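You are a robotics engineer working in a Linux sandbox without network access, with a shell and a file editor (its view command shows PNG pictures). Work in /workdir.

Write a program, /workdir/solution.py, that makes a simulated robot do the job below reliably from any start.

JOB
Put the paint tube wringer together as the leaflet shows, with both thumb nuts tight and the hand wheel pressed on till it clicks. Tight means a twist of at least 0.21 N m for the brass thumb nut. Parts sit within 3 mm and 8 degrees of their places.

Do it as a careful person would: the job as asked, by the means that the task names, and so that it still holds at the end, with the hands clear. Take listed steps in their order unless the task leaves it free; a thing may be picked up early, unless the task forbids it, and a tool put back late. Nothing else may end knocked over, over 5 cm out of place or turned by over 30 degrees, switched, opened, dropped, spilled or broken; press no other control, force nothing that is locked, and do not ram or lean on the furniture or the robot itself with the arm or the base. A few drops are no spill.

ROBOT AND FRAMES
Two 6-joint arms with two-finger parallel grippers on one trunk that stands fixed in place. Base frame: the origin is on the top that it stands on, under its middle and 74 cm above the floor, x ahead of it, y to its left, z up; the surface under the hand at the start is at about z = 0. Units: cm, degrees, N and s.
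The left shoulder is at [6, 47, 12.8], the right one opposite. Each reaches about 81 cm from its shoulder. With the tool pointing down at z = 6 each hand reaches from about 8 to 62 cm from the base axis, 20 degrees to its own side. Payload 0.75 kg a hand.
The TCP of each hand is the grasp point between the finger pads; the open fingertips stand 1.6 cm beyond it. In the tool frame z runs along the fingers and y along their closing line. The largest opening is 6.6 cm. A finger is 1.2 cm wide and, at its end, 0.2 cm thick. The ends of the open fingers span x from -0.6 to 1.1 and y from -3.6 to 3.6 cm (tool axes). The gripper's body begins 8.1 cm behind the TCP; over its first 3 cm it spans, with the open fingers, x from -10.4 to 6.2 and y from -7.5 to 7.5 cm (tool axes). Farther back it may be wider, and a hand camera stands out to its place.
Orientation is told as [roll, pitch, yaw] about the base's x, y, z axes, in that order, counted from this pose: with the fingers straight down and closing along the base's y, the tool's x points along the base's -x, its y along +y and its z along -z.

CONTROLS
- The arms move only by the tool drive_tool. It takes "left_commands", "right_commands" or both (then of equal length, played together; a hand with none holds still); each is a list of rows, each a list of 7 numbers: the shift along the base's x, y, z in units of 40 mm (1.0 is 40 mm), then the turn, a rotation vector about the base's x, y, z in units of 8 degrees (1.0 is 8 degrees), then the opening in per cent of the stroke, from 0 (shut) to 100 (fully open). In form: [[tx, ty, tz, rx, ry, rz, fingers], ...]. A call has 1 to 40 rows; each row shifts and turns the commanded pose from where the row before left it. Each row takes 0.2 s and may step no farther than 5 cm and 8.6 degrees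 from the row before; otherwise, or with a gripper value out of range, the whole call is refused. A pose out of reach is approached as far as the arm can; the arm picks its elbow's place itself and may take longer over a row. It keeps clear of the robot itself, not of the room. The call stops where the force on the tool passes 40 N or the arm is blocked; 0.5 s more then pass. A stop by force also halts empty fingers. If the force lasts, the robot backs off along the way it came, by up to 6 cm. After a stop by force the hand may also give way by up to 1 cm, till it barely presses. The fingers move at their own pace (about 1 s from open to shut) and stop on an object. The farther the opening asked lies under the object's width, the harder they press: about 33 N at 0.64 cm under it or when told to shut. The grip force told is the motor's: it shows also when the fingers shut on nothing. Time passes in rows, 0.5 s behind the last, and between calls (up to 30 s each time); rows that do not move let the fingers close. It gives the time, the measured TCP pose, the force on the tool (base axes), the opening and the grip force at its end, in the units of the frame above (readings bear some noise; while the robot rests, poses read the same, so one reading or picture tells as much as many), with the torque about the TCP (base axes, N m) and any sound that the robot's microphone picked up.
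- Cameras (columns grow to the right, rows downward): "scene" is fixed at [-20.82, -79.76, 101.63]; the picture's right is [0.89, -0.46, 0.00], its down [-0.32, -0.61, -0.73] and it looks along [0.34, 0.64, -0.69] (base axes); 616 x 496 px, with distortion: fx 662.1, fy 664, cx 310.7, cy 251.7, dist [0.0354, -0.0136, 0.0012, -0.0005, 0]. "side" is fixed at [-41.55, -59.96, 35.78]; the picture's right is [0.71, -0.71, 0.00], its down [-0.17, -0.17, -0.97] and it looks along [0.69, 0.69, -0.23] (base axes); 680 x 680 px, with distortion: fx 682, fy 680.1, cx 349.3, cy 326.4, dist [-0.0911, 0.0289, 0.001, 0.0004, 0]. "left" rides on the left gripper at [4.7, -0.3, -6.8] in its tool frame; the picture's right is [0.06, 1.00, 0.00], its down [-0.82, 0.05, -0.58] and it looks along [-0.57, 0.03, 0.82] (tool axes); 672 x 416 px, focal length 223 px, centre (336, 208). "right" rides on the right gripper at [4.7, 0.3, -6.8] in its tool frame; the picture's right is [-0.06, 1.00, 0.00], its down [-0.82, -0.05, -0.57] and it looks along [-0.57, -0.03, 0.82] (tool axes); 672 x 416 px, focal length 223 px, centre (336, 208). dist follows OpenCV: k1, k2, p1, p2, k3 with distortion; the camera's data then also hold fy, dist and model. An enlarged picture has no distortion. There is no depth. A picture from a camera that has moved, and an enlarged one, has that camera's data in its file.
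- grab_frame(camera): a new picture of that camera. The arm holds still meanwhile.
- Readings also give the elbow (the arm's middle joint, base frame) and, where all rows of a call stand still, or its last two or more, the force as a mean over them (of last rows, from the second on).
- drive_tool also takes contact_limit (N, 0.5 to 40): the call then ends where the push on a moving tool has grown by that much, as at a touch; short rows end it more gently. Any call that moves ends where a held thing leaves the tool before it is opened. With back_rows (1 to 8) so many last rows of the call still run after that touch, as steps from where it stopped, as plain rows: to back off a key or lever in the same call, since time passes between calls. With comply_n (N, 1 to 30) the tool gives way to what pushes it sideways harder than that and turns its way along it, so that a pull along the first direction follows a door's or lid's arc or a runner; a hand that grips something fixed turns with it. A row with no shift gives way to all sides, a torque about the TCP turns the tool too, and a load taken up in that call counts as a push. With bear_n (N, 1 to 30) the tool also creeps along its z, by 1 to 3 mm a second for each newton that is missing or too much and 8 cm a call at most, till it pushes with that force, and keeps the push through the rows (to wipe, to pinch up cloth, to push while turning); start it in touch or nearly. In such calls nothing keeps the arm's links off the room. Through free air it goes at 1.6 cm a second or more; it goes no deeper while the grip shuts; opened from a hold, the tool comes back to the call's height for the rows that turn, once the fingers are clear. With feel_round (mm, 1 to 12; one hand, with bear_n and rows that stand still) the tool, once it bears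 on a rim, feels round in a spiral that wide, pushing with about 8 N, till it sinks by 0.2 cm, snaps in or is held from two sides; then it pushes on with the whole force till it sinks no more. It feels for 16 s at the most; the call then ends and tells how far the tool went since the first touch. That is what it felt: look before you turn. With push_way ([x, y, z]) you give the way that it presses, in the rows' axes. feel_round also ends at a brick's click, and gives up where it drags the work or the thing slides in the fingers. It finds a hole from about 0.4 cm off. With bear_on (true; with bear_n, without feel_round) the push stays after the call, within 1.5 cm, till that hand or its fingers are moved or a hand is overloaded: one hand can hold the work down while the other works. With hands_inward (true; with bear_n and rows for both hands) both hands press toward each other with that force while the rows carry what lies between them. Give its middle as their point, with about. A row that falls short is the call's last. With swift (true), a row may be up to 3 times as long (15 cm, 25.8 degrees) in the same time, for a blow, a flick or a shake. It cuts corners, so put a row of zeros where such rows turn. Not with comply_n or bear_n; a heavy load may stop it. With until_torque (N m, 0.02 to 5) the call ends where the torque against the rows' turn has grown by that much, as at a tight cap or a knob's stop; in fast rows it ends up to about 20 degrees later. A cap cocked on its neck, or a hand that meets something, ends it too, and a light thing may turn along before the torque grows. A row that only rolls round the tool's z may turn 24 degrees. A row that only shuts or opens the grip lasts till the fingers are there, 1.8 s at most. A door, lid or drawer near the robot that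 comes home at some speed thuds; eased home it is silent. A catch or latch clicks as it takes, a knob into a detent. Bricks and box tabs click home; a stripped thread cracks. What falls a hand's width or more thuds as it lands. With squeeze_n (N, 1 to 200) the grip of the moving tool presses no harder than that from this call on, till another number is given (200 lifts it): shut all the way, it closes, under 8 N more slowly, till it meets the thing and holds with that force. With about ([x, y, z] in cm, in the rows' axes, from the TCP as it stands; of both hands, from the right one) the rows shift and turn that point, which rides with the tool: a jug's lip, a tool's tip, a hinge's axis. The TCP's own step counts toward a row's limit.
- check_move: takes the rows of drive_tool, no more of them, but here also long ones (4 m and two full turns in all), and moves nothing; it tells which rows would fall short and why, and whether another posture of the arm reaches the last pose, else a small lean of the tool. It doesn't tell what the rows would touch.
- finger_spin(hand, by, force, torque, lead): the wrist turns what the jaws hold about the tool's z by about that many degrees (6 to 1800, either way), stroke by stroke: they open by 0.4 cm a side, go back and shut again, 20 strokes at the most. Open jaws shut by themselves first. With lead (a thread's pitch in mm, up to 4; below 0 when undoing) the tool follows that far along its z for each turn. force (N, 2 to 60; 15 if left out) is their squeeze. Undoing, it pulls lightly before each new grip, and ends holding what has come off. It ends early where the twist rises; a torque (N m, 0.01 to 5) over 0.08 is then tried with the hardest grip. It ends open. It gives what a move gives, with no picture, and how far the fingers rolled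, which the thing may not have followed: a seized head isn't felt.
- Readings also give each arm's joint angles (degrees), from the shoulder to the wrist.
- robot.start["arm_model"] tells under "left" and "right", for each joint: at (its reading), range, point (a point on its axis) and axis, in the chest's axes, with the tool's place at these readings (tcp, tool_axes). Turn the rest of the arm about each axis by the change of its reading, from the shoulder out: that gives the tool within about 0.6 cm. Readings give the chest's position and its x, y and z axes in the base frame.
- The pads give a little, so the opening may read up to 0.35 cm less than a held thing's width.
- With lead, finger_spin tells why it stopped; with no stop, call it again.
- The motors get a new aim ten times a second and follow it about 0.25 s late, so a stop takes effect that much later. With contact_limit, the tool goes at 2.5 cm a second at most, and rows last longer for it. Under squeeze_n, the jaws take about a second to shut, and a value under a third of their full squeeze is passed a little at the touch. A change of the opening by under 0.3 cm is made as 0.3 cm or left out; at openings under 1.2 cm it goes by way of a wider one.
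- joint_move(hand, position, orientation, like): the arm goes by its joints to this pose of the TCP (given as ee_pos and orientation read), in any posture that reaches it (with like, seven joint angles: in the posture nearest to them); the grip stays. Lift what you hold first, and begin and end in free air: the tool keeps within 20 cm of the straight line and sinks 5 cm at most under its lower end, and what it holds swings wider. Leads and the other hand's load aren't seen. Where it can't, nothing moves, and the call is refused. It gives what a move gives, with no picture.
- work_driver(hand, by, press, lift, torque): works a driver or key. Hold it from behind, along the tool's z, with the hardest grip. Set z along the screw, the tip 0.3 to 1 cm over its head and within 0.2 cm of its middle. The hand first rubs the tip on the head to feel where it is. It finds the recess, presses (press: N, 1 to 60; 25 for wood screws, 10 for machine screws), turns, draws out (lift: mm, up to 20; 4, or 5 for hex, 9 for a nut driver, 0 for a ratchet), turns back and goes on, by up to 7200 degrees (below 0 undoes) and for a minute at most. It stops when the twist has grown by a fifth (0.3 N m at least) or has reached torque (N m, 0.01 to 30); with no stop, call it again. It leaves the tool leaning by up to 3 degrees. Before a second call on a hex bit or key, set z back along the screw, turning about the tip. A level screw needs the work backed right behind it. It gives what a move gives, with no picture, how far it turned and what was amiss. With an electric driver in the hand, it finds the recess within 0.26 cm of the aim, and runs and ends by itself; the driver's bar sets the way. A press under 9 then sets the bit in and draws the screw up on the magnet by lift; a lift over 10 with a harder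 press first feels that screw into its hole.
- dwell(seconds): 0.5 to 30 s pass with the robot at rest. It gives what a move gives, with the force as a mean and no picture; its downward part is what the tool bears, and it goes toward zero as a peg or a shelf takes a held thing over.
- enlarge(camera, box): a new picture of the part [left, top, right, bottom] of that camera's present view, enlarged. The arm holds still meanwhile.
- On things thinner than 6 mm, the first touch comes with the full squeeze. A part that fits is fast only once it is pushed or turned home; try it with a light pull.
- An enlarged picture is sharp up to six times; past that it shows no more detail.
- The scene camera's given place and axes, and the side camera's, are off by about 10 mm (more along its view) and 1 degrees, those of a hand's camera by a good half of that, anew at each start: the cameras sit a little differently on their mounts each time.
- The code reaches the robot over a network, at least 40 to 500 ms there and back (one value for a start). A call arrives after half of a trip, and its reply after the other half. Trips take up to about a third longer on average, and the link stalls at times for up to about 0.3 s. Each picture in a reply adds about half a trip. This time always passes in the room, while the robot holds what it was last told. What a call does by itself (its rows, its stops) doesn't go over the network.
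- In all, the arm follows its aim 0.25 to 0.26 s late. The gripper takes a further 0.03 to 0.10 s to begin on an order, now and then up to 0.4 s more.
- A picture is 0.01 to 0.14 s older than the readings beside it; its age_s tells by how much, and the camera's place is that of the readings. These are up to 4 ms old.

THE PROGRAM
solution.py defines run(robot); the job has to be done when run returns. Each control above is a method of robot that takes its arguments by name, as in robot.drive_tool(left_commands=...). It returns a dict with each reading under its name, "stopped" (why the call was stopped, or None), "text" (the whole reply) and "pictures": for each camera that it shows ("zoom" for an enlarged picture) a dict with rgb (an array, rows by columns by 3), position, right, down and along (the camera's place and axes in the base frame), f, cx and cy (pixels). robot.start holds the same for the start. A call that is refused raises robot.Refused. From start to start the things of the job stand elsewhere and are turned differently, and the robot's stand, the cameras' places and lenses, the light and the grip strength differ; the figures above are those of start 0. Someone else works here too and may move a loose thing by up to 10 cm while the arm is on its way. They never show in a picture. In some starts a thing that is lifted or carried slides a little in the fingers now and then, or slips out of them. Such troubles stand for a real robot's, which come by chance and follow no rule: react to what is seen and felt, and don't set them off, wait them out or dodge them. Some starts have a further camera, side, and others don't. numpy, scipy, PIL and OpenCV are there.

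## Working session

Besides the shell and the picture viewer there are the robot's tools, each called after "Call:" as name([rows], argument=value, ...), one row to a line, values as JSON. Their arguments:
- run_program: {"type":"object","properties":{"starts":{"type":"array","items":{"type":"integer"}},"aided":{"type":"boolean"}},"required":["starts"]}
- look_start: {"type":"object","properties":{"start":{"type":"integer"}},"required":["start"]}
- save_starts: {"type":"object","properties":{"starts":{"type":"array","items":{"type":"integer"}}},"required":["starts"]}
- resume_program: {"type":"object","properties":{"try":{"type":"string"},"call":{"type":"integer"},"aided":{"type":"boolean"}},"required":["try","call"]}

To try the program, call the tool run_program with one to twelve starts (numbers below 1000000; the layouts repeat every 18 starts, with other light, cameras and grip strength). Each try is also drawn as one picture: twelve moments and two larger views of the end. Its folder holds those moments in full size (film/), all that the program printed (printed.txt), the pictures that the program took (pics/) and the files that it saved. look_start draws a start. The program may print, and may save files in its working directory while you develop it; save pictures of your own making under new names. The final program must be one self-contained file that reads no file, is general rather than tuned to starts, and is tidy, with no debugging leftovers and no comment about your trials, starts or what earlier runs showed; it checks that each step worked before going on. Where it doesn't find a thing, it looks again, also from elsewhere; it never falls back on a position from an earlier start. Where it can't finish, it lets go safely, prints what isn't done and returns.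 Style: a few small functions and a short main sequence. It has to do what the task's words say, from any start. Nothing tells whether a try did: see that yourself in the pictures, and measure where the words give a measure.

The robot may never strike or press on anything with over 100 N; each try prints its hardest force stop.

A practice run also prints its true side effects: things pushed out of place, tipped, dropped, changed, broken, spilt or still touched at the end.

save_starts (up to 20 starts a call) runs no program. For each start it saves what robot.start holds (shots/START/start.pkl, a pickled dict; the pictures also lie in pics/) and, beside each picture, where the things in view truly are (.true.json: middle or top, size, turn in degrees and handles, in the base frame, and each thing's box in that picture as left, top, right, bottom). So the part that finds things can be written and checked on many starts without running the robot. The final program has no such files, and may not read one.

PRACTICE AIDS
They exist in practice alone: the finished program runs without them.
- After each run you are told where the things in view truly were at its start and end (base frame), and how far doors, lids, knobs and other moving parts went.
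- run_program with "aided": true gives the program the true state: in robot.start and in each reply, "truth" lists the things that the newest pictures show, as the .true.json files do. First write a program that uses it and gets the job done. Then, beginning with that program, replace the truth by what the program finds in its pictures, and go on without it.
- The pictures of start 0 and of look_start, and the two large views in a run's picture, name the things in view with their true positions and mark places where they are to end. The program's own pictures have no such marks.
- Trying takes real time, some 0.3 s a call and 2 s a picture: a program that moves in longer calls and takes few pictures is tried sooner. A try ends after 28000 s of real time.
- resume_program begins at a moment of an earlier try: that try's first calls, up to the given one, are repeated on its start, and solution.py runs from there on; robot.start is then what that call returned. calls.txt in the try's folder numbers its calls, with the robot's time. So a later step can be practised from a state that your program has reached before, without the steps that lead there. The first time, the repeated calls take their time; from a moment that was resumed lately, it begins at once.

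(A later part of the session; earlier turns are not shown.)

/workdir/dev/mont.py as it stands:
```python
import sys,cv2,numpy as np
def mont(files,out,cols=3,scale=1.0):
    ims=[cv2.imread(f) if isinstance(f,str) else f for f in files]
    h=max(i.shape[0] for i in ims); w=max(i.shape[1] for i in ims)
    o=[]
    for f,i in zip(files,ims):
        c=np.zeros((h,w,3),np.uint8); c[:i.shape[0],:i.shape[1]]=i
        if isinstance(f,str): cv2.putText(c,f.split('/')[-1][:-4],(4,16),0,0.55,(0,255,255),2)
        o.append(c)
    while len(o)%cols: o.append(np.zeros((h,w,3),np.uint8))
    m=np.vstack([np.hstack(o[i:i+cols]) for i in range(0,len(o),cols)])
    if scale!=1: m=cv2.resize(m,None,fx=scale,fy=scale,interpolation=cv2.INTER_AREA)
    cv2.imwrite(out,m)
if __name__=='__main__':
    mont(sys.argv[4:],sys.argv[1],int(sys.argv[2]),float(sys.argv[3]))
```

Call:
run_program(starts=[56,59,65,66,67,69,70,54,55,57,58,60], aided=true)

```text
start 56: the program ran to its end; ended at 1116 s after 287 calls; force stops 0; side effects: none; picture: runs/044_start56/film.png
truly, at the start (base frame, cm): brass roller middle [20.0, 23.2, 2.4], turned -56.0 degrees; steel roller middle [26.5, 24.0, 2.4], turned -58.0 degrees; white spacer block middle [28.2, -10.9, 1.3], turned 5.0 degrees; red pressure block middle [22.3, -33.0, 0.7], turned -173.0 degrees; white spacer block middle [24.3, 15.7, 1.3], turned 107.0 degrees; red pressure block middle [7.1, -23.2, 0.7], turned -146.0 degrees; bridge plate middle [34.5, 24.0, 1.8], turned -90.0 degrees; tube bed middle [37.8, 11.4, 3.0], turned -95.0 degrees; brass thumb nut middle [6.7, -8.0, 0.7], turned -59.0 degrees; brass thumb nut middle [25.7, -28.1, 0.8], turned -71.0 degrees; hand wheel middle [36.2, -20.3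, 2.1], turned -85.0 degrees; wringer frame middle [24.0, 4.0, 6.5], turned -90.0 degrees; wringer board middle [28.0, 4.0, 1.3], turned -90.0 degrees; wringer leaflet middle [54.3, 2.3, 13.3], turned -84.0 degrees
truly, at the end (base frame, cm): brass roller middle [20.0, 23.2, 2.4], turned -56.0 degrees; steel roller middle [26.5, 24.0, 2.4], turned -57.0 degrees; white spacer block middle [28.2, -10.9, 1.3], turned 5.0 degrees; red pressure block middle [22.3, -33.0, 0.7], turned -173.0 degrees; white spacer block middle [21.0, 13.6, 1.5], turned -141.0 degrees; red pressure block middle [7.1, -23.2, 0.7], turned -146.0 degrees; bridge plate middle [34.5, 24.0, 1.8], turned -90.0 degrees; tube bed middle [37.8, 11.4, 3.0], turned -95.0 degrees; brass thumb nut middle [6.7, -8.0, 0.7], turned -59.0 degrees; brass thumb nut middle [25.7, -28.0, 0.8], turned -71.0 degrees; hand wheel middle [36.2, -20.3, 2.1], turned -85.0 degrees; wringer frame middle [24.0, 4.0, 6.5], turned -90.0 degrees; wringer board middle [28.0, 4.0, 1.3], turned -90.0 degrees; wringer leaflet middle [54.3, 2.3, 13.3], turned -84.0 degrees
OK   white spacer block from [28. 12.] calls 123 134 [([28.2, -10.9, 1.3], 0), ([28.0, 13.7, 5.4], 1)]
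   215 white spacer block it keeps lying elsewhere

start 59: the program ran to its end; ended at 1268 s after 415 calls; force stops 0; side effects: roller steel was dropped, not set down; roller brass was dropped, not set down; wringer bridge was dropped, not set down; wringer nut was dropped, not set down; picture: runs/044_start59/film.png
truly, at the start (base frame, cm): brass roller middle [20.0, 23.2, 2.4], turned -54.0 degrees; steel roller middle [26.5, 24.0, 2.4], turned -55.0 degrees; white spacer block middle [8.2, -4.0, 0.7], turned -133.0 degrees; red pressure block middle [23.1, -33.1, 0.7], turned 174.0 degrees; white spacer block middle [17.7, -13.2, 1.3], turned -35.0 degrees; red pressure block middle [16.5, -29.9, 0.7], turned -71.0 degrees; bridge plate middle [34.5, 24.0, 1.8], turned -90.0 degrees; tube bed middle [34.2, 3.3, 3.0], turned 75.0 degrees; brass thumb nut middle [23.1, -8.3, 1.3], turned -170.0 degrees; brass thumb nut middle [24.1, -26.5, 1.3], turned 169.0 degrees; hand wheel middle [39.0, -21.5, 2.1], turned -156.0 degrees; wringer frame middle [24.0, 4.0, 6.5], turned -90.0 degrees; wringer board middle [28.0, 4.0, 1.3], turned -90.0 degrees; wringer leaflet middle [54.9, 1.6, 13.3], turned -90.0 degrees
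truly, at the end (base frame, cm): brass roller middle [10.4, 22.8, 1.3], turned -79.0 degrees; steel roller middle [13.1, 13.0, 1.2], turned 143.0 degrees; white spacer block middle [8.2, -2.9, 0.7], turned -134.0 degrees; red pressure block middle [23.1, -33.1, 0.7], turned 174.0 degrees; white spacer block middle [28.0, 24.3, 1.3], turned -107.0 degrees; red pressure block middle [16.5, -29.9, 0.7], turned -71.0 degrees; bridge plate middle [8.3, -10.8, 0.4], turned -86.0 degrees; tube bed middle [34.2, 3.3, 3.0], turned 75.0 degrees; brass thumb nut middle [23.1, -8.3, 1.3], turned -170.0 degrees; brass thumb nut middle [36.3, 24.1, 1.3], turned 90.0 degrees; hand wheel middle [39.2, -21.2, 2.1], turned -154.0 degrees; wringer frame middle [24.0, 4.0, 6.5], turned -90.0 degrees; wringer board middle [27.9, 4.0, 1.3], turned -90.0 degrees; saucer leaflet middle [57.9, 51.5, 13.3], turned -90.0 degrees
OK   steel roller from [26. 21.] calls 74 87 [([26.6, 24.2, 6.6], 90)]
OK   steel roller from [26. 20.] calls 93 104 [([25.4, 23.0, 6.0], 90)]
OK   white spacer block from [24. -3.] calls 128 159 [([8.2, -4.0, 0.7], 0), ([10.9, 5.8, 4.7], 0)]
OK   white spacer block from [21.  1.] calls 165 176 [([8.2, -4.0, 0.7], 0), ([18.8, 1.9, 6.9], 1)]
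OK   bridge plate from [31. 17.] calls 201 212 [([33.2, 21.2, 6.1], 0)]
OK   bridge plate from [31. 18.] calls 218 229 [([33.4, 20.0, 6.0], 7)]
OK   thumb nut from [13.  6.] calls 269 292 [([23.1, -8.3, 1.3], 0), ([10.1, 4.9, 4.9], 0)]
OK   thumb nut from [18.  7.] calls 298 353 [([23.1, -8.3, 1.3], 0), ([10.8, 6.3, 5.1], 0)]
OK   brass roller from [21. 19.] calls 377 406 [([5.6, 19.5, 5.5], 90)]

start 65: the program ran to its end; ended at 1103 s after 319 calls; force stops 0; side effects: roller steel was dropped, not set down; wringer bridge was dropped, not set down; wringer nut was dropped, not set down; wringer nut was dropped, not set down; picture: runs/044_start65/film.png
truly, at the start (base frame, cm): brass roller middle [25.0, 28.2, 2.4], turned -56.0 degrees; steel roller middle [31.5, 29.0, 2.4], turned -57.0 degrees; white spacer block middle [17.9, 9.4, 0.7], turned 151.0 degrees; red pressure block middle [33.6, -24.0, 0.7], turned -75.0 degrees; white spacer block middle [41.1, -13.8, 1.3], turned 24.0 degrees; red pressure block middle [24.6, -26.3, 0.7], turned 91.0 degrees; bridge plate middle [39.5, 29.0, 1.8], turned -90.0 degrees; tube bed middle [41.9, 3.4, 3.0], turned -90.0 degrees; brass thumb nut middle [10.8, 4.0, 0.7], turned -74.0 degrees; brass thumb nut middle [34.7, -13.9, 1.3], turned 66.0 degrees; hand wheel middle [41.6, -21.8, 2.1], turned -86.0 degrees; wringer frame middle [29.0, 9.0, 6.5], turned -90.0 degrees; wringer board middle [33.0, 9.0, 1.3], turned -90.0 degrees; wringer leaflet middle [58.7, 2.1, 13.3], turned -92.0 degrees
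truly, at the end (base frame, cm): brass roller middle [25.0, 28.2, 2.4], turned -51.0 degrees; steel roller middle [12.0, 24.5, 1.3], turned -128.0 degrees; white spacer block middle [8.0, -15.9, 0.7], turned 13.0 degrees; red pressure block middle [33.6, -24.0, 0.7], turned -75.0 degrees; white spacer block middle [41.1, -13.8, 1.3], turned 24.0 degrees; red pressure block middle [24.6, -26.3, 0.7], turned 91.0 degrees; bridge plate middle [36.2, 22.3, 1.4], turned -65.0 degrees; tube bed middle [41.9, 3.4, 3.0], turned -90.0 degrees; brass thumb nut middle [24.4, 14.4, 2.7], turned -61.0 degrees; brass thumb nut middle [23.1, 6.5, 2.7], turned 40.0 degrees; hand wheel middle [41.6, -21.8, 2.1], turned -86.0 degrees; wringer frame middle [29.0, 9.0, 6.5], turned -90.0 degrees; wringer leaflet middle [58.7, 2.1, 13.3], turned -92.0 degrees; wringer board middle [33.0, 9.0, 1.3], turned -90.0 degrees
OK   steel roller from [31. 21.] calls 69 81 [([13.7, 4.2, 5.0], 90)]
OK   steel roller from [20.  6.] calls 87 98 [([13.3, 3.2, 4.3], 91)]
OK   bridge plate from [35. 19.] calls 122 133 [([36.9, 21.4, 6.2], 3)]
   169 bridge plate the fingers did not close on it
OK   bridge plate from [35. 18.] calls 140 182 [([38.7, 22.3, 4.9], 0)]
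   aside it left the fingers
OK   thumb nut from [25.  9.] calls 215 227 [([11.8, 0.0, 4.7], 0), ([23.1, 6.5, 2.7], 0)]
   293 thumb nut it is not to be seen

start 66: the program ran to its end; ended at 1246 s after 432 calls; force stops 0; side effects: wringer nut was dropped, not set down; roller brass was dropped, not set down; wringer bridge was dropped, not set down; roller steel was dropped, not set down; picture: runs/044_start66/film.png
truly, at the start (base frame, cm): brass roller middle [25.0, 28.2, 2.4], turned -53.0 degrees; steel roller middle [31.5, 29.0, 2.4], turned -55.0 degrees; white spacer block middle [11.3, 4.5, 0.7], turned -120.0 degrees; red pressure block middle [28.3, -25.8, 0.7], turned 117.0 degrees; white spacer block middle [27.8, -7.6, 1.3], turned -117.0 degrees; red pressure block middle [7.2, -17.8, 0.7], turned 45.0 degrees; bridge plate middle [39.5, 29.0, 1.8], turned -90.0 degrees; tube bed middle [38.8, -11.7, 3.0], turned -138.0 degrees; brass thumb nut middle [24.1, -3.0, 1.3], turned 14.0 degrees; brass thumb nut middle [8.9, -12.6, 0.7], turned -120.0 degrees; hand wheel middle [35.6, -21.4, 2.1], turned 100.0 degrees; wringer frame middle [29.0, 9.0, 6.5], turned -90.0 degrees; wringer board middle [33.0, 9.0, 1.3], turned -90.0 degrees; wringer leaflet middle [58.4, 8.2, 13.3], turned -93.0 degrees
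truly, at the end (base frame, cm): brass roller middle [6.9, 20.6, 1.3], turned -134.0 degrees; steel roller middle [29.1, 26.1, 1.8], turned -28.0 degrees; white spacer block middle [11.3, 4.5, 0.7], turned -120.0 degrees; red pressure block middle [28.3, -25.8, 0.7], turned 117.0 degrees; white spacer block middle [27.8, -7.6, 1.3], turned -117.0 degrees; red pressure block middle [7.2, -17.8, 0.7], turned 45.0 degrees; bridge plate middle [16.2, -26.1, 5.7], turned -119.0 degrees; tube bed middle [38.8, -11.7, 3.0], turned -138.0 degrees; brass thumb nut middle [7.9, 9.9, 0.7], turned -9.0 degrees; brass thumb nut middle [12.0, -4.2, 0.7], turned -39.0 degrees; hand wheel middle [35.6, -21.4, 2.1], turned 100.0 degrees; wringer frame middle [29.0, 9.0, 6.5], turned -90.0 degrees; wringer board middle [33.0, 9.0, 1.3], turned -90.0 degrees
OK   thumb nut from [25.  0.] calls 68 85 [([24.4, -3.8, 5.1], 0), ([8.9, -12.6, 0.7], 0)]
OK   thumb nut from [26.  3.] calls 91 104 [([25.8, -0.4, 5.1], 0), ([8.9, -12.6, 0.7], 0)]
OK   brass roller from [28. 19.] calls 128 139 [([27.5, 19.1, 6.3], 82)]
OK   brass roller from [30. 14.] calls 145 178 [([5.7, 22.7, 5.4], 90)]
OK   steel roller from [32. 18.] calls 203 214 [([27.7, 22.2, 6.0], 90)]
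OK   steel roller from [28. 20.] calls 220 255 [([14.2, -4.3, 4.5], 90)]
   281 red pressure block the fingers did not close on it
   301 red pressure block the fingers did not close on it
FAILED first red pressure block
   333 thumb nut the arm was stopped: stopped in row 10 (right hand): the arm was blocked (forearm on the other arm); the commanded pose is now the measured one
   354 thumb nut the fingers did not close on it
FAILED first thumb nut

start 67: the program ran to its end; ended at 995 s after 235 calls; force stops 0; side effects: none; picture: runs/044_start67/film.png
truly, at the start (base frame, cm): brass roller middle [20.0, 23.2, 2.4], turned -56.0 degrees; steel roller middle [26.5, 24.0, 2.4], turned -57.0 degrees; white spacer block middle [12.9, 5.6, 0.7], turned -80.0 degrees; red pressure block middle [10.3, -17.7, 0.7], turned 43.0 degrees; white spacer block middle [28.3, -11.9, 1.3], turned -105.0 degrees; red pressure block middle [5.1, -21.5, 0.7], turned -123.0 degrees; bridge plate middle [34.5, 24.0, 1.8], turned -90.0 degrees; tube bed middle [36.6, -4.4, 3.0], turned -115.0 degrees; brass thumb nut middle [10.4, -3.0, 0.7], turned -18.0 degrees; brass thumb nut middle [27.6, -29.9, 0.7], turned 4.0 degrees; hand wheel middle [35.2, -21.0, 2.1], turned -107.0 degrees; wringer leaflet middle [54.7, 2.2, 13.3], turned -86.0 degrees; wringer frame middle [24.0, 4.0, 6.5], turned -90.0 degrees; wringer board middle [28.0, 4.0, 1.3], turned -90.0 degrees
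truly, at the end (base frame, cm): brass roller middle [20.0, 23.2, 2.4], turned -56.0 degrees; steel roller middle [26.5, 24.0, 2.4], turned -57.0 degrees; white spacer block middle [12.9, 5.6, 0.7], turned -80.0 degrees; red pressure block middle [10.3, -17.7, 0.7], turned 43.0 degrees; white spacer block middle [18.7, -40.3, 0.7], turned 131.0 degrees; red pressure block middle [5.1, -21.5, 0.7], turned -123.0 degrees; bridge plate middle [34.5, 24.0, 1.8], turned -90.0 degrees; tube bed middle [36.8, -4.4, 3.0], turned -112.0 degrees; brass thumb nut middle [10.4, -3.0, 0.7], turned -18.0 degrees; brass thumb nut middle [27.6, -29.9, 0.7], turned 4.0 degrees; hand wheel middle [32.4, -4.6, 3.0], turned 13.0 degrees; wringer frame middle [24.0, 4.0, 6.5], turned -90.0 degrees; wringer board middle [28.0, 4.0, 1.3], turned -90.0 degrees; wringer leaflet middle [54.7, 2.2, 13.3], turned -86.0 degrees
   156 hand wheel it is not to be seen

start 69: the program ran to its end; ended at 659 s after 185 calls; force stops 0; side effects: wringer bridge is still touched; picture: runs/044_start69/film.png
truly, at the start (base frame, cm): brass roller middle [20.0, 23.2, 2.4], turned -55.0 degrees; steel roller middle [26.5, 24.0, 2.4], turned -57.0 degrees; white spacer block middle [12.5, -4.3, 0.7], turned 79.0 degrees; red pressure block middle [16.3, -18.4, 1.3], turned 149.0 degrees; white spacer block middle [39.8, -26.1, 1.3], turned -65.0 degrees; red pressure block middle [6.5, -22.3, 0.7], turned 173.0 degrees; bridge plate middle [34.5, 24.0, 1.8], turned -90.0 degrees; tube bed middle [37.0, -11.4, 3.0], turned -90.0 degrees; brass thumb nut middle [28.1, -11.3, 1.3], turned -110.0 degrees; brass thumb nut middle [29.9, -34.0, 0.7], turned 74.0 degrees;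 hand wheel middle [32.8, -19.1, 2.1], turned 33.0 degrees; wringer frame middle [24.0, 4.0, 6.5], turned -90.0 degrees; wringer board middle [28.0, 4.0, 1.3], turned -90.0 degrees; wringer leaflet middle [55.0, 6.1, 13.3], turned -86.0 degrees
truly, at the end (base frame, cm): brass roller middle [20.0, 23.2, 2.4], turned -42.0 degrees; steel roller middle [26.5, 24.0, 2.4], turned -45.0 degrees; white spacer block middle [41.4, 30.0, 0.7], turned 112.0 degrees; red pressure block middle [16.3, -18.4, 1.3], turned 149.0 degrees; white spacer block middle [39.8, -26.1, 1.3], turned -65.0 degrees; red pressure block middle [6.5, -22.3, 0.7], turned 173.0 degrees; bridge plate middle [32.1, 11.6, 11.5], turned -49.0 degrees; tube bed middle [37.0, -11.4, 3.0], turned -90.0 degrees; brass thumb nut middle [28.1, -11.3, 1.3], turned -110.0 degrees; brass thumb nut middle [29.9, -34.0, 0.7], turned 74.0 degrees; hand wheel middle [32.8, -19.1, 2.1], turned 33.0 degrees; wringer board middle [28.0, 4.0, 1.3], turned -90.0 degrees; wringer frame middle [24.0, 4.0, 6.5], turned -90.0 degrees; wringer leaflet middle [55.0, 6.1, 13.3], turned -86.0 degrees
OK   white spacer block from [20. -2.] calls 72 102 [([11.0, -5.9, 4.8], 179), ([39.8, -26.1, 1.3], 0)]
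OK   white spacer block from [21. -2.] calls 108 129 [([21.2, -17.1, 4.7], 0), ([39.8, -26.1, 1.3], 0)]
OK   bridge plate from [28. 12.] calls 153 164 [([31.3, 14.8, 6.0], 9)]
OK   bridge plate from [28. 10.] calls 171 184 [([31.8, 11.8, 5.9], 24)]
<string>", line 32, in <module>
  File "solution.py", line 1341, in free_hands
    put_aside(bench, hand)
    ~~~~~~~~~^^^^^^^^^^^^^
  File "solution.py", line 1503, in g
    r = f(*a, **k)
  File "solution.py", line 1329, in put_aside
    spot = min(free_spots(bench, part), key=lambda p: strain(hand, pose(p + 3 * Z, R), WIDEST, bench.obstacles(part)))
ValueError: min() iterable argument is empty

start 70: the program ran to its end; ended at 1220 s after 431 calls; force stops 0; side effects: wringer nut was dropped, not set down; roller steel was dropped, not set down; wringer nut was dropped, not set down; picture: runs/044_start70/film.png
truly, at the start (base frame, cm): brass roller middle [20.0, 23.2, 2.4], turned -55.0 degrees; steel roller middle [26.5, 24.0, 2.4], turned -56.0 degrees; white spacer block middle [13.2, 2.5, 0.7], turned -118.0 degrees; red pressure block middle [27.0, -25.1, 1.3], turned -161.0 degrees; white spacer block middle [22.5, -14.8, 1.3], turned 21.0 degrees; red pressure block middle [8.7, -25.6, 0.7], turned -114.0 degrees; bridge plate middle [34.5, 24.0, 1.8], turned -90.0 degrees; tube bed middle [36.7, 1.4, 3.0], turned 52.0 degrees; brass thumb nut middle [14.9, -10.6, 0.8], turned -2.0 degrees; brass thumb nut middle [28.5, -19.3, 1.3], turned 62.0 degrees; hand wheel middle [39.2, -24.5, 2.1], turned 62.0 degrees; wringer frame middle [24.0, 4.0, 6.5], turned -90.0 degrees; wringer board middle [28.0, 4.0, 1.3], turned -90.0 degrees; wringer leaflet middle [54.8, -5.7, 13.3],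 turned -93.0 degrees
truly, at the end (base frame, cm): brass roller middle [20.0, 23.2, 2.4], turned -51.0 degrees; steel roller middle [27.8, 15.0, 2.3], turned 172.0 degrees; white spacer block middle [13.2, 2.5, 0.7], turned -118.0 degrees; red pressure block middle [27.0, -25.1, 1.3], turned -161.0 degrees; white spacer block middle [22.5, -14.8, 1.3], turned 21.0 degrees; red pressure block middle [35.7, 14.4, 1.3], turned -91.0 degrees; bridge plate middle [34.4, 24.1, 1.8], turned -88.0 degrees; tube bed middle [36.7, 1.4, 3.0], turned 52.0 degrees; brass thumb nut middle [11.9, 24.3, 0.7], turned 39.0 degrees; brass thumb nut middle [43.4, 24.4, 0.7], turned -87.0 degrees; hand wheel middle [39.2, -24.5, 2.1], turned 62.0 degrees; wringer board middle [28.0, 4.0, 1.3], turned -90.0 degrees; wringer frame middle [24.0, 4.0, 6.5], turned -90.0 degrees; wringer leaflet middle [54.8, -5.7, 13.3], turned -93.0 degrees
OK   thumb nut from [14. -4.] calls 83 139 [([14.9, -10.6, 0.8], 5), ([11.4, -4.5, 4.5], 0)]
OK   thumb nut from [20. -2.] calls 145 198 [([14.9, -10.6, 0.8], 5), ([14.7, -6.4, 4.7], 166)]
OK   red pressure block from [23. -1.] calls 238 249 [([27.0, -25.1, 1.3], 0), ([11.6, 16.7, 5.1], 179)]
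OK   red pressure block from [13. 15.] calls 255 281 [([27.0, -25.1, 1.3], 0), ([12.0, -3.9, 4.7], 180)]
OK   thumb nut from [20. -1.] calls 306 336 [([11.9, -5.9, 4.5], 0), ([43.4, 24.4, 0.7], 180)]
OK   thumb nut from [22.  6.] calls 342 370 [([11.9, -6.6, 4.5], 0), ([43.4, 24.4, 0.7], 180)]
OK   steel roller from [26.  7.] calls 395 419 [([28.0, 16.2, 6.2], 95)]

start 54: the program ran to its end; ended at 1180 s after 402 calls; force stops 0; side effects: roller brass was dropped, not set down; wringer nut was dropped, not set down; wringer bridge was dropped, not set down; picture: runs/044_start54/film.png
truly, at the start (base frame, cm): brass roller middle [25.0, 28.2, 2.4], turned -54.0 degrees; steel roller middle [31.5, 29.0, 2.4], turned -55.0 degrees; white spacer block middle [19.7, 12.4, 0.7], turned 11.0 degrees; red pressure block middle [22.6, -14.8, 1.3], turned -112.0 degrees; white spacer block middle [19.5, -9.8, 0.7], turned -176.0 degrees; red pressure block middle [17.2, -24.1, 0.7], turned 146.0 degrees; bridge plate middle [39.5, 29.0, 1.8], turned -90.0 degrees; tube bed middle [39.4, -4.3, 3.0], turned -109.0 degrees; brass thumb nut middle [10.3, 0.6, 0.7], turned -158.0 degrees; brass thumb nut middle [31.5, -20.9, 1.3], turned 115.0 degrees; hand wheel middle [47.0, -21.3, 1.7], turned 150.0 degrees; wringer frame middle [29.0, 9.0, 6.5], turned -90.0 degrees; wringer board middle [33.0, 9.0, 1.3], turned -90.0 degrees; wringer leaflet middle [58.6, 6.8, 13.3], turned -88.0 degrees
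truly, at the end (base frame, cm): brass roller middle [10.2, -10.9, 1.2], turned 177.0 degrees; steel roller middle [30.5, 29.1, 2.4], turned 1.0 degrees; white spacer block middle [19.4, 12.4, 0.7], turned 3.0 degrees; red pressure block middle [10.0, 13.9, 0.7], turned -175.0 degrees; white spacer block middle [19.5, -9.8, 0.7], turned -176.0 degrees; red pressure block middle [17.2, -24.1, 0.7], turned 146.0 degrees; bridge plate middle [36.0, 21.9, 2.1], turned -87.0 degrees; tube bed middle [39.1, -4.0, 3.0], turned -108.0 degrees; brass thumb nut middle [13.9, 21.8, 0.7], turned 179.0 degrees; brass thumb nut middle [31.4, -20.7, 1.3], turned 116.0 degrees; hand wheel middle [54.0, -18.4, 1.5], turned 9.0 degrees; wringer board middle [32.4, 9.3, 1.3], turned -89.0 degrees; wringer frame middle [28.5, 9.2, 6.5], turned -89.0 degrees; wringer leaflet middle [58.6, 6.8, 13.3], turned -88.0 degrees; saucer leaflet middle [62.8, 56.5, 13.3], turned -90.0 degrees
OK   red pressure block from [23.  0.] calls 85 101 [([12.9, -11.1, 6.0], 2), ([17.2, -24.1, 0.7], 0)]
OK   red pressure block from [19. -6.] calls 107 118 [([15.3, -0.2, 4.7], 1), ([17.2, -24.1, 0.7], 0)]
OK   thumb nut from [17.  9.] calls 152 163 [([14.4, 8.8, 4.9], 0), ([31.5, -20.9, 1.3], 0)]
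OK   thumb nut from [18.  8.] calls 169 180 [([15.3, 8.4, 4.9], 0), ([31.5, -20.9, 1.3], 0)]
   232 hand wheel it keeps lying elsewhere
   252 hand wheel it keeps lying elsewhere
FAIL hand wheel from [ 44. -15.] calls 206 256 
OK   brass roller from [27. 24.] calls 271 282 [([24.3, 29.0, 7.0], 95)]
OK   brass roller from [27. 22.] calls 288 374 [([27.3, 25.3, 5.9], 90)]

start 55: the program ran to its end; ended at 1202 s after 361 calls; force stops 0; side effects: wringer nut was dropped, not set down; roller steel was dropped, not set down; wringer bridge was dropped, not set down; picture: runs/044_start55/film.png
truly, at the start (base frame, cm): brass roller middle [25.0, 28.2, 2.4], turned -54.0 degrees; steel roller middle [31.5, 29.0, 2.4], turned -56.0 degrees; white spacer block middle [17.0, 3.4, 0.7], turned -153.0 degrees; red pressure block middle [10.0, -13.7, 0.7], turned 137.0 degrees; white spacer block middle [20.1, -9.5, 0.8], turned -100.0 degrees; red pressure block middle [11.5, -23.8, 0.7], turned -179.0 degrees; bridge plate middle [39.5, 29.0, 1.8], turned -90.0 degrees; tube bed middle [41.1, -6.0, 3.0], turned -70.0 degrees; brass thumb nut middle [12.6, 3.7, 0.7], turned 175.0 degrees; brass thumb nut middle [31.8, -20.8, 1.3], turned -15.0 degrees; hand wheel middle [37.3, -17.9, 2.1], turned -2.0 degrees; wringer frame middle [29.0, 9.0, 6.5], turned -90.0 degrees; wringer board middle [33.0, 9.0, 1.3], turned -90.0 degrees; wringer leaflet middle [57.9, -1.2, 13.3], turned -88.0 degrees
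truly, at the end (base frame, cm): brass roller middle [25.0, 28.2, 2.4], turned -47.0 degrees; steel roller middle [7.6, 12.1, 1.2], turned 178.0 degrees; white spacer block middle [17.0, 3.4, 0.7], turned -153.0 degrees; red pressure block middle [10.0, -13.7, 0.7], turned 137.0 degrees; white spacer block middle [38.2, 23.6, 1.3], turned 67.0 degrees; red pressure block middle [11.5, -23.8, 0.7], turned -179.0 degrees; bridge plate middle [12.6, 24.0, 0.4], turned -64.0 degrees; tube bed middle [41.1, -6.0, 3.0], turned -70.0 degrees; brass thumb nut middle [23.1, 3.4, 2.7], turned 150.0 degrees; brass thumb nut middle [31.8, -20.8, 1.3], turned -15.0 degrees; hand wheel middle [37.3, -17.9, 2.1], turned -2.0 degrees; wringer frame middle [29.0, 9.0, 6.5], turned -90.0 degrees; wringer board middle [33.0, 9.0, 1.3], turned -90.0 degrees
OK   bridge plate from [37. 24.] calls 108 119 [([39.1, 26.0, 5.8], 0)]
OK   bridge plate from [34. 16.] calls 125 139 [([37.3, 17.7, 5.6], 19)]
OK   white spacer block from [24. -4.] calls 164 196 [([17.0, 3.4, 0.7], 0), ([12.0, -6.3, 4.5], 0)]
OK   white spacer block from [23.  0.] calls 202 218 [([17.0, 3.4, 0.7], 0), ([13.8, -8.6, 5.0], 0)]
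OK   steel roller from [31. 12.] calls 242 276 [([13.6, -6.2, 4.5], 91)]
OK   steel roller from [24.  3.] calls 282 313 [([13.4, -6.5, 4.5], 91)]
   331 thumb nut it left the fingers

start 57: the program ran to its end; ended at 1040 s after 282 calls; force stops 0; side effects: none; picture: runs/044_start57/film.png
truly, at the start (base frame, cm): brass roller middle [20.0, 23.2, 2.4], turned -56.0 degrees; steel roller middle [26.5, 24.0, 2.4], turned -57.0 degrees; white spacer block middle [15.0, 2.7, 0.8], turned -150.0 degrees; red pressure block middle [23.9, -23.6, 1.3], turned -50.0 degrees; white spacer block middle [25.6, -12.8, 1.3], turned 33.0 degrees; red pressure block middle [15.0, -29.8, 0.7], turned 52.0 degrees; bridge plate middle [34.5, 24.0, 1.8], turned -90.0 degrees; tube bed middle [34.9, 7.7, 3.0], turned 1.0 degrees; brass thumb nut middle [28.6, -6.4, 1.3], turned 81.0 degrees; brass thumb nut middle [1.8, -18.4, 0.7], turned -30.0 degrees; hand wheel middle [39.3, -24.6, 2.1], turned -102.0 degrees; wringer frame middle [24.0, 4.0, 6.5], turned -90.0 degrees; wringer board middle [28.0, 4.0, 1.3], turned -90.0 degrees; wringer leaflet middle [54.1, -1.0, 13.3], turned -92.0 degrees
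truly, at the end (base frame, cm): brass roller middle [20.0, 23.1, 2.4], turned -59.0 degrees; steel roller middle [33.3, 17.3, 1.9], turned -92.0 degrees; white spacer block middle [15.0, 2.7, 0.8], turned -150.0 degrees; red pressure block middle [23.9, -23.6, 1.3], turned -50.0 degrees; white spacer block middle [25.6, -12.8, 1.3], turned 33.0 degrees; red pressure block middle [15.0, -29.8, 0.7], turned 52.0 degrees; bridge plate middle [34.5, 24.2, 1.8], turned -92.0 degrees; tube bed middle [34.9, 7.7, 3.0], turned 1.0 degrees; brass thumb nut middle [28.6, -6.4, 1.3], turned 81.0 degrees; brass thumb nut middle [1.8, -18.4, 0.7], turned -30.0 degrees; hand wheel middle [39.3, -24.6, 2.1], turned -102.0 degrees; wringer frame middle [24.0, 4.0, 6.5], turned -90.0 degrees; wringer board middle [28.0, 4.0, 1.3], turned -90.0 degrees; wringer leaflet middle [54.1, -1.0, 13.3], turned -92.0 degrees
OK   steel roller from [26. 20.] calls 72 83 [([29.8, 23.0, 6.0], 90)]
   189 steel roller it keeps lying elsewhere

start 58: the program ran to its end; ended at 14 s after 6 calls; force stops 0; side effects: none; picture: runs/044_start58/film.png
truly, at the start (base frame, cm): brass roller middle [25.0, 28.2, 2.4], turned -55.0 degrees; steel roller middle [31.5, 29.0, 2.4], turned -56.0 degrees; white spacer block middle [13.1, 3.3, 0.7], turned -155.0 degrees; red pressure block middle [31.3, -11.9, 1.3], turned -102.0 degrees; white spacer block middle [20.5, -8.3, 1.1], turned 70.0 degrees; red pressure block middle [18.3, -21.0, 0.7], turned 179.0 degrees; bridge plate middle [39.5, 29.0, 1.8], turned -90.0 degrees; tube bed middle [42.1, 3.0, 3.0], turned 81.0 degrees; brass thumb nut middle [29.6, -2.0, 1.3], turned -119.0 degrees; brass thumb nut middle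 [13.9, -11.7, 0.7], turned 105.0 degrees; hand wheel middle [46.7, -23.1, 1.7], turned -113.0 degrees; wringer frame middle [29.0, 9.0, 6.5], turned -90.0 degrees; wringer board middle [33.0, 9.0, 1.3], turned -90.0 degrees; wringer leaflet middle [58.0, 11.2, 13.3], turned -92.0 degrees
truly, at the end (base frame, cm): brass roller middle [25.0, 28.2, 2.4], turned -55.0 degrees; steel roller middle [31.5, 29.0, 2.4], turned -56.0 degrees; white spacer block middle [13.1, 3.3, 0.7], turned -155.0 degrees; red pressure block middle [31.3, -11.9, 1.3], turned -102.0 degrees; white spacer block middle [20.5, -8.3, 1.1], turned 70.0 degrees; red pressure block middle [18.3, -21.0, 0.7], turned 179.0 degrees; bridge plate middle [39.5, 29.0, 1.8], turned -90.0 degrees; tube bed middle [42.1, 3.0, 3.0], turned 81.0 degrees; brass thumb nut middle [29.6, -2.0, 1.3], turned -119.0 degrees; brass thumb nut middle [13.9, -11.7, 0.7], turned 105.0 degrees; hand wheel middle [46.7, -23.1, 1.7], turned -113.0 degrees; wringer frame middle [29.0, 9.0, 6.5], turned -90.0 degrees; wringer board middle [33.0, 9.0, 1.3], turned -90.0 degrees; wringer leaflet middle [58.0, 11.2, 13.3], turned -92.0 degrees
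^^
  File "solution.py", line 1503, in g
    r = f(*a, **k)
  File "solution.py", line 819, in calibrate
    learn_mount(hand)
    ~~~~~~~~~~~^^^^^^
  File "solution.py", line 1503, in g
    r = f(*a, **k)
  File "solution.py", line 790, in learn_mount
    raise Mishap(f'the {hand.name} camera does not show the fingers clearly')
<run_path>.Mishap: the left camera does not show the fingers clearly

start 60: the program ran to its end; ended at 1152 s after 304 calls; force stops 0; side effects: wringer nut on the floor; picture: runs/044_start60/film.png
truly, at the start (base frame, cm): brass roller middle [25.0, 23.2, 2.4], turned -54.0 degrees; steel roller middle [31.5, 24.0, 2.4], turned -55.0 degrees; white spacer block middle [16.5, -4.3, 0.7], turned 165.0 degrees; red pressure block middle [19.6, -20.6, 0.9], turned 24.0 degrees; white spacer block middle [20.1, -14.9, 0.9], turned -159.0 degrees; red pressure block middle [6.0, -21.9, 0.7], turned -129.0 degrees; bridge plate middle [39.5, 24.0, 1.8], turned -90.0 degrees; tube bed middle [40.1, -1.7, 3.0], turned 48.0 degrees; brass thumb nut middle [28.5, -6.7, 1.3], turned -170.0 degrees; brass thumb nut middle [31.2, -26.2, 1.3], turned -17.0 degrees; hand wheel middle [36.3, -18.1, 2.1], turned -13.0 degrees; wringer frame middle [29.0, 4.0, 6.5], turned -90.0 degrees; wringer board middle [33.0, 4.0, 1.3], turned -90.0 degrees; wringer leaflet middle [58.4, -3.2, 13.3], turned -94.0 degrees
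truly, at the end (base frame, cm): brass roller middle [25.0, 23.2, 2.4], turned -54.0 degrees; steel roller middle [31.5, 24.0, 2.4], turned -55.0 degrees; white spacer block middle [16.5, -4.3, 0.7], turned 165.0 degrees; red pressure block middle [19.6, -20.6, 0.9], turned 24.0 degrees; white spacer block middle [20.1, -14.9, 0.9], turned -159.0 degrees; red pressure block middle [40.3, 6.4, 1.3], turned 97.0 degrees; bridge plate middle [39.5, 24.0, 1.8], turned -90.0 degrees; tube bed middle [40.1, -1.7, 3.0], turned 48.0 degrees; brass thumb nut middle [-122.1, -3.7, -72.6], turned -83.0 degrees; brass thumb nut middle [31.2, -26.2, 1.3], turned -17.0 degrees; hand wheel middle [36.3, -18.1, 2.1], turned -13.0 degrees; wringer frame middle [29.0, 4.0, 6.5], turned -90.0 degrees
OK   red pressure block from [19.  2.] calls 89 100 [([19.6, -20.6, 0.9], 90), ([17.4, 2.2, 4.8], 1)]
OK   red pressure block from [25.  1.] calls 107 130 [([19.6, -20.6, 0.9], 90), ([24.5, 0.2, 6.8], 180)]
   268 thumb nut it is not to be seen
```

```bash
cd /workdir; cat runs/044_start58/log.txt | head -20 | cut -c1-200; ls runs/044_start58/pics; python3 dev/mont.py v/a.png 2 1 runs/044_start58/pics/00[1-9]_zoom.png runs/044_start58/pics/000_left.png
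```

```text
   0    0.0 > calibrate 
   0    0.0  > learn_mount left
   1    5.3   . drive_ l 23  [25.82 32.29 31.27] w 6.6 F [ 3.3 -2.5  0.4] tq [-0.21, -0.19, 0.05]  
   3    9.0   . drive_ l 11  [26.39 23.5  30.75] w 6.6 F [-4.   6.6 -6.8] tq [0.04, 0.15, -0.01]  
   5   13.1   . drive_ l 13  [25.77 38.33 31.34] w 6.6 F [ 6.  -3.6  5. ] tq [-0.02, -0.15, 0.04]  
   6   13.1  ! learn_mount the left camera does not show the fingers clearly
   6   13.1 ! calibrate the left camera does not show the fingers clearly
   6   13.1 Traceback (most recent call last):
  File "solution.py", line 1634, in run
    prepare(bench)
    ~~~~~~~^^^^^^^
  File "solution.py", line 1361, in prepare
    calibrate(bench)
    ~~~~~~~~~^^^^^^^
  File "solution.py", line 1503, in g
    r = f(*a, **k)
  File "solution.py", line 819, in calibrate
    learn_mount(hand)
    ~~~~~~~~~~~^^^^^^
  File "solution.py", line 1503, in g
000_left.json
000_left.png
000_right.json
000_right.png
000_scene.json
000_scene.png
000_side.json
000_side.png
003_zoom.json
003_zoom.png
005_zoom.json
005_zoom.png
008_zoom.json
008_zoom.png
```

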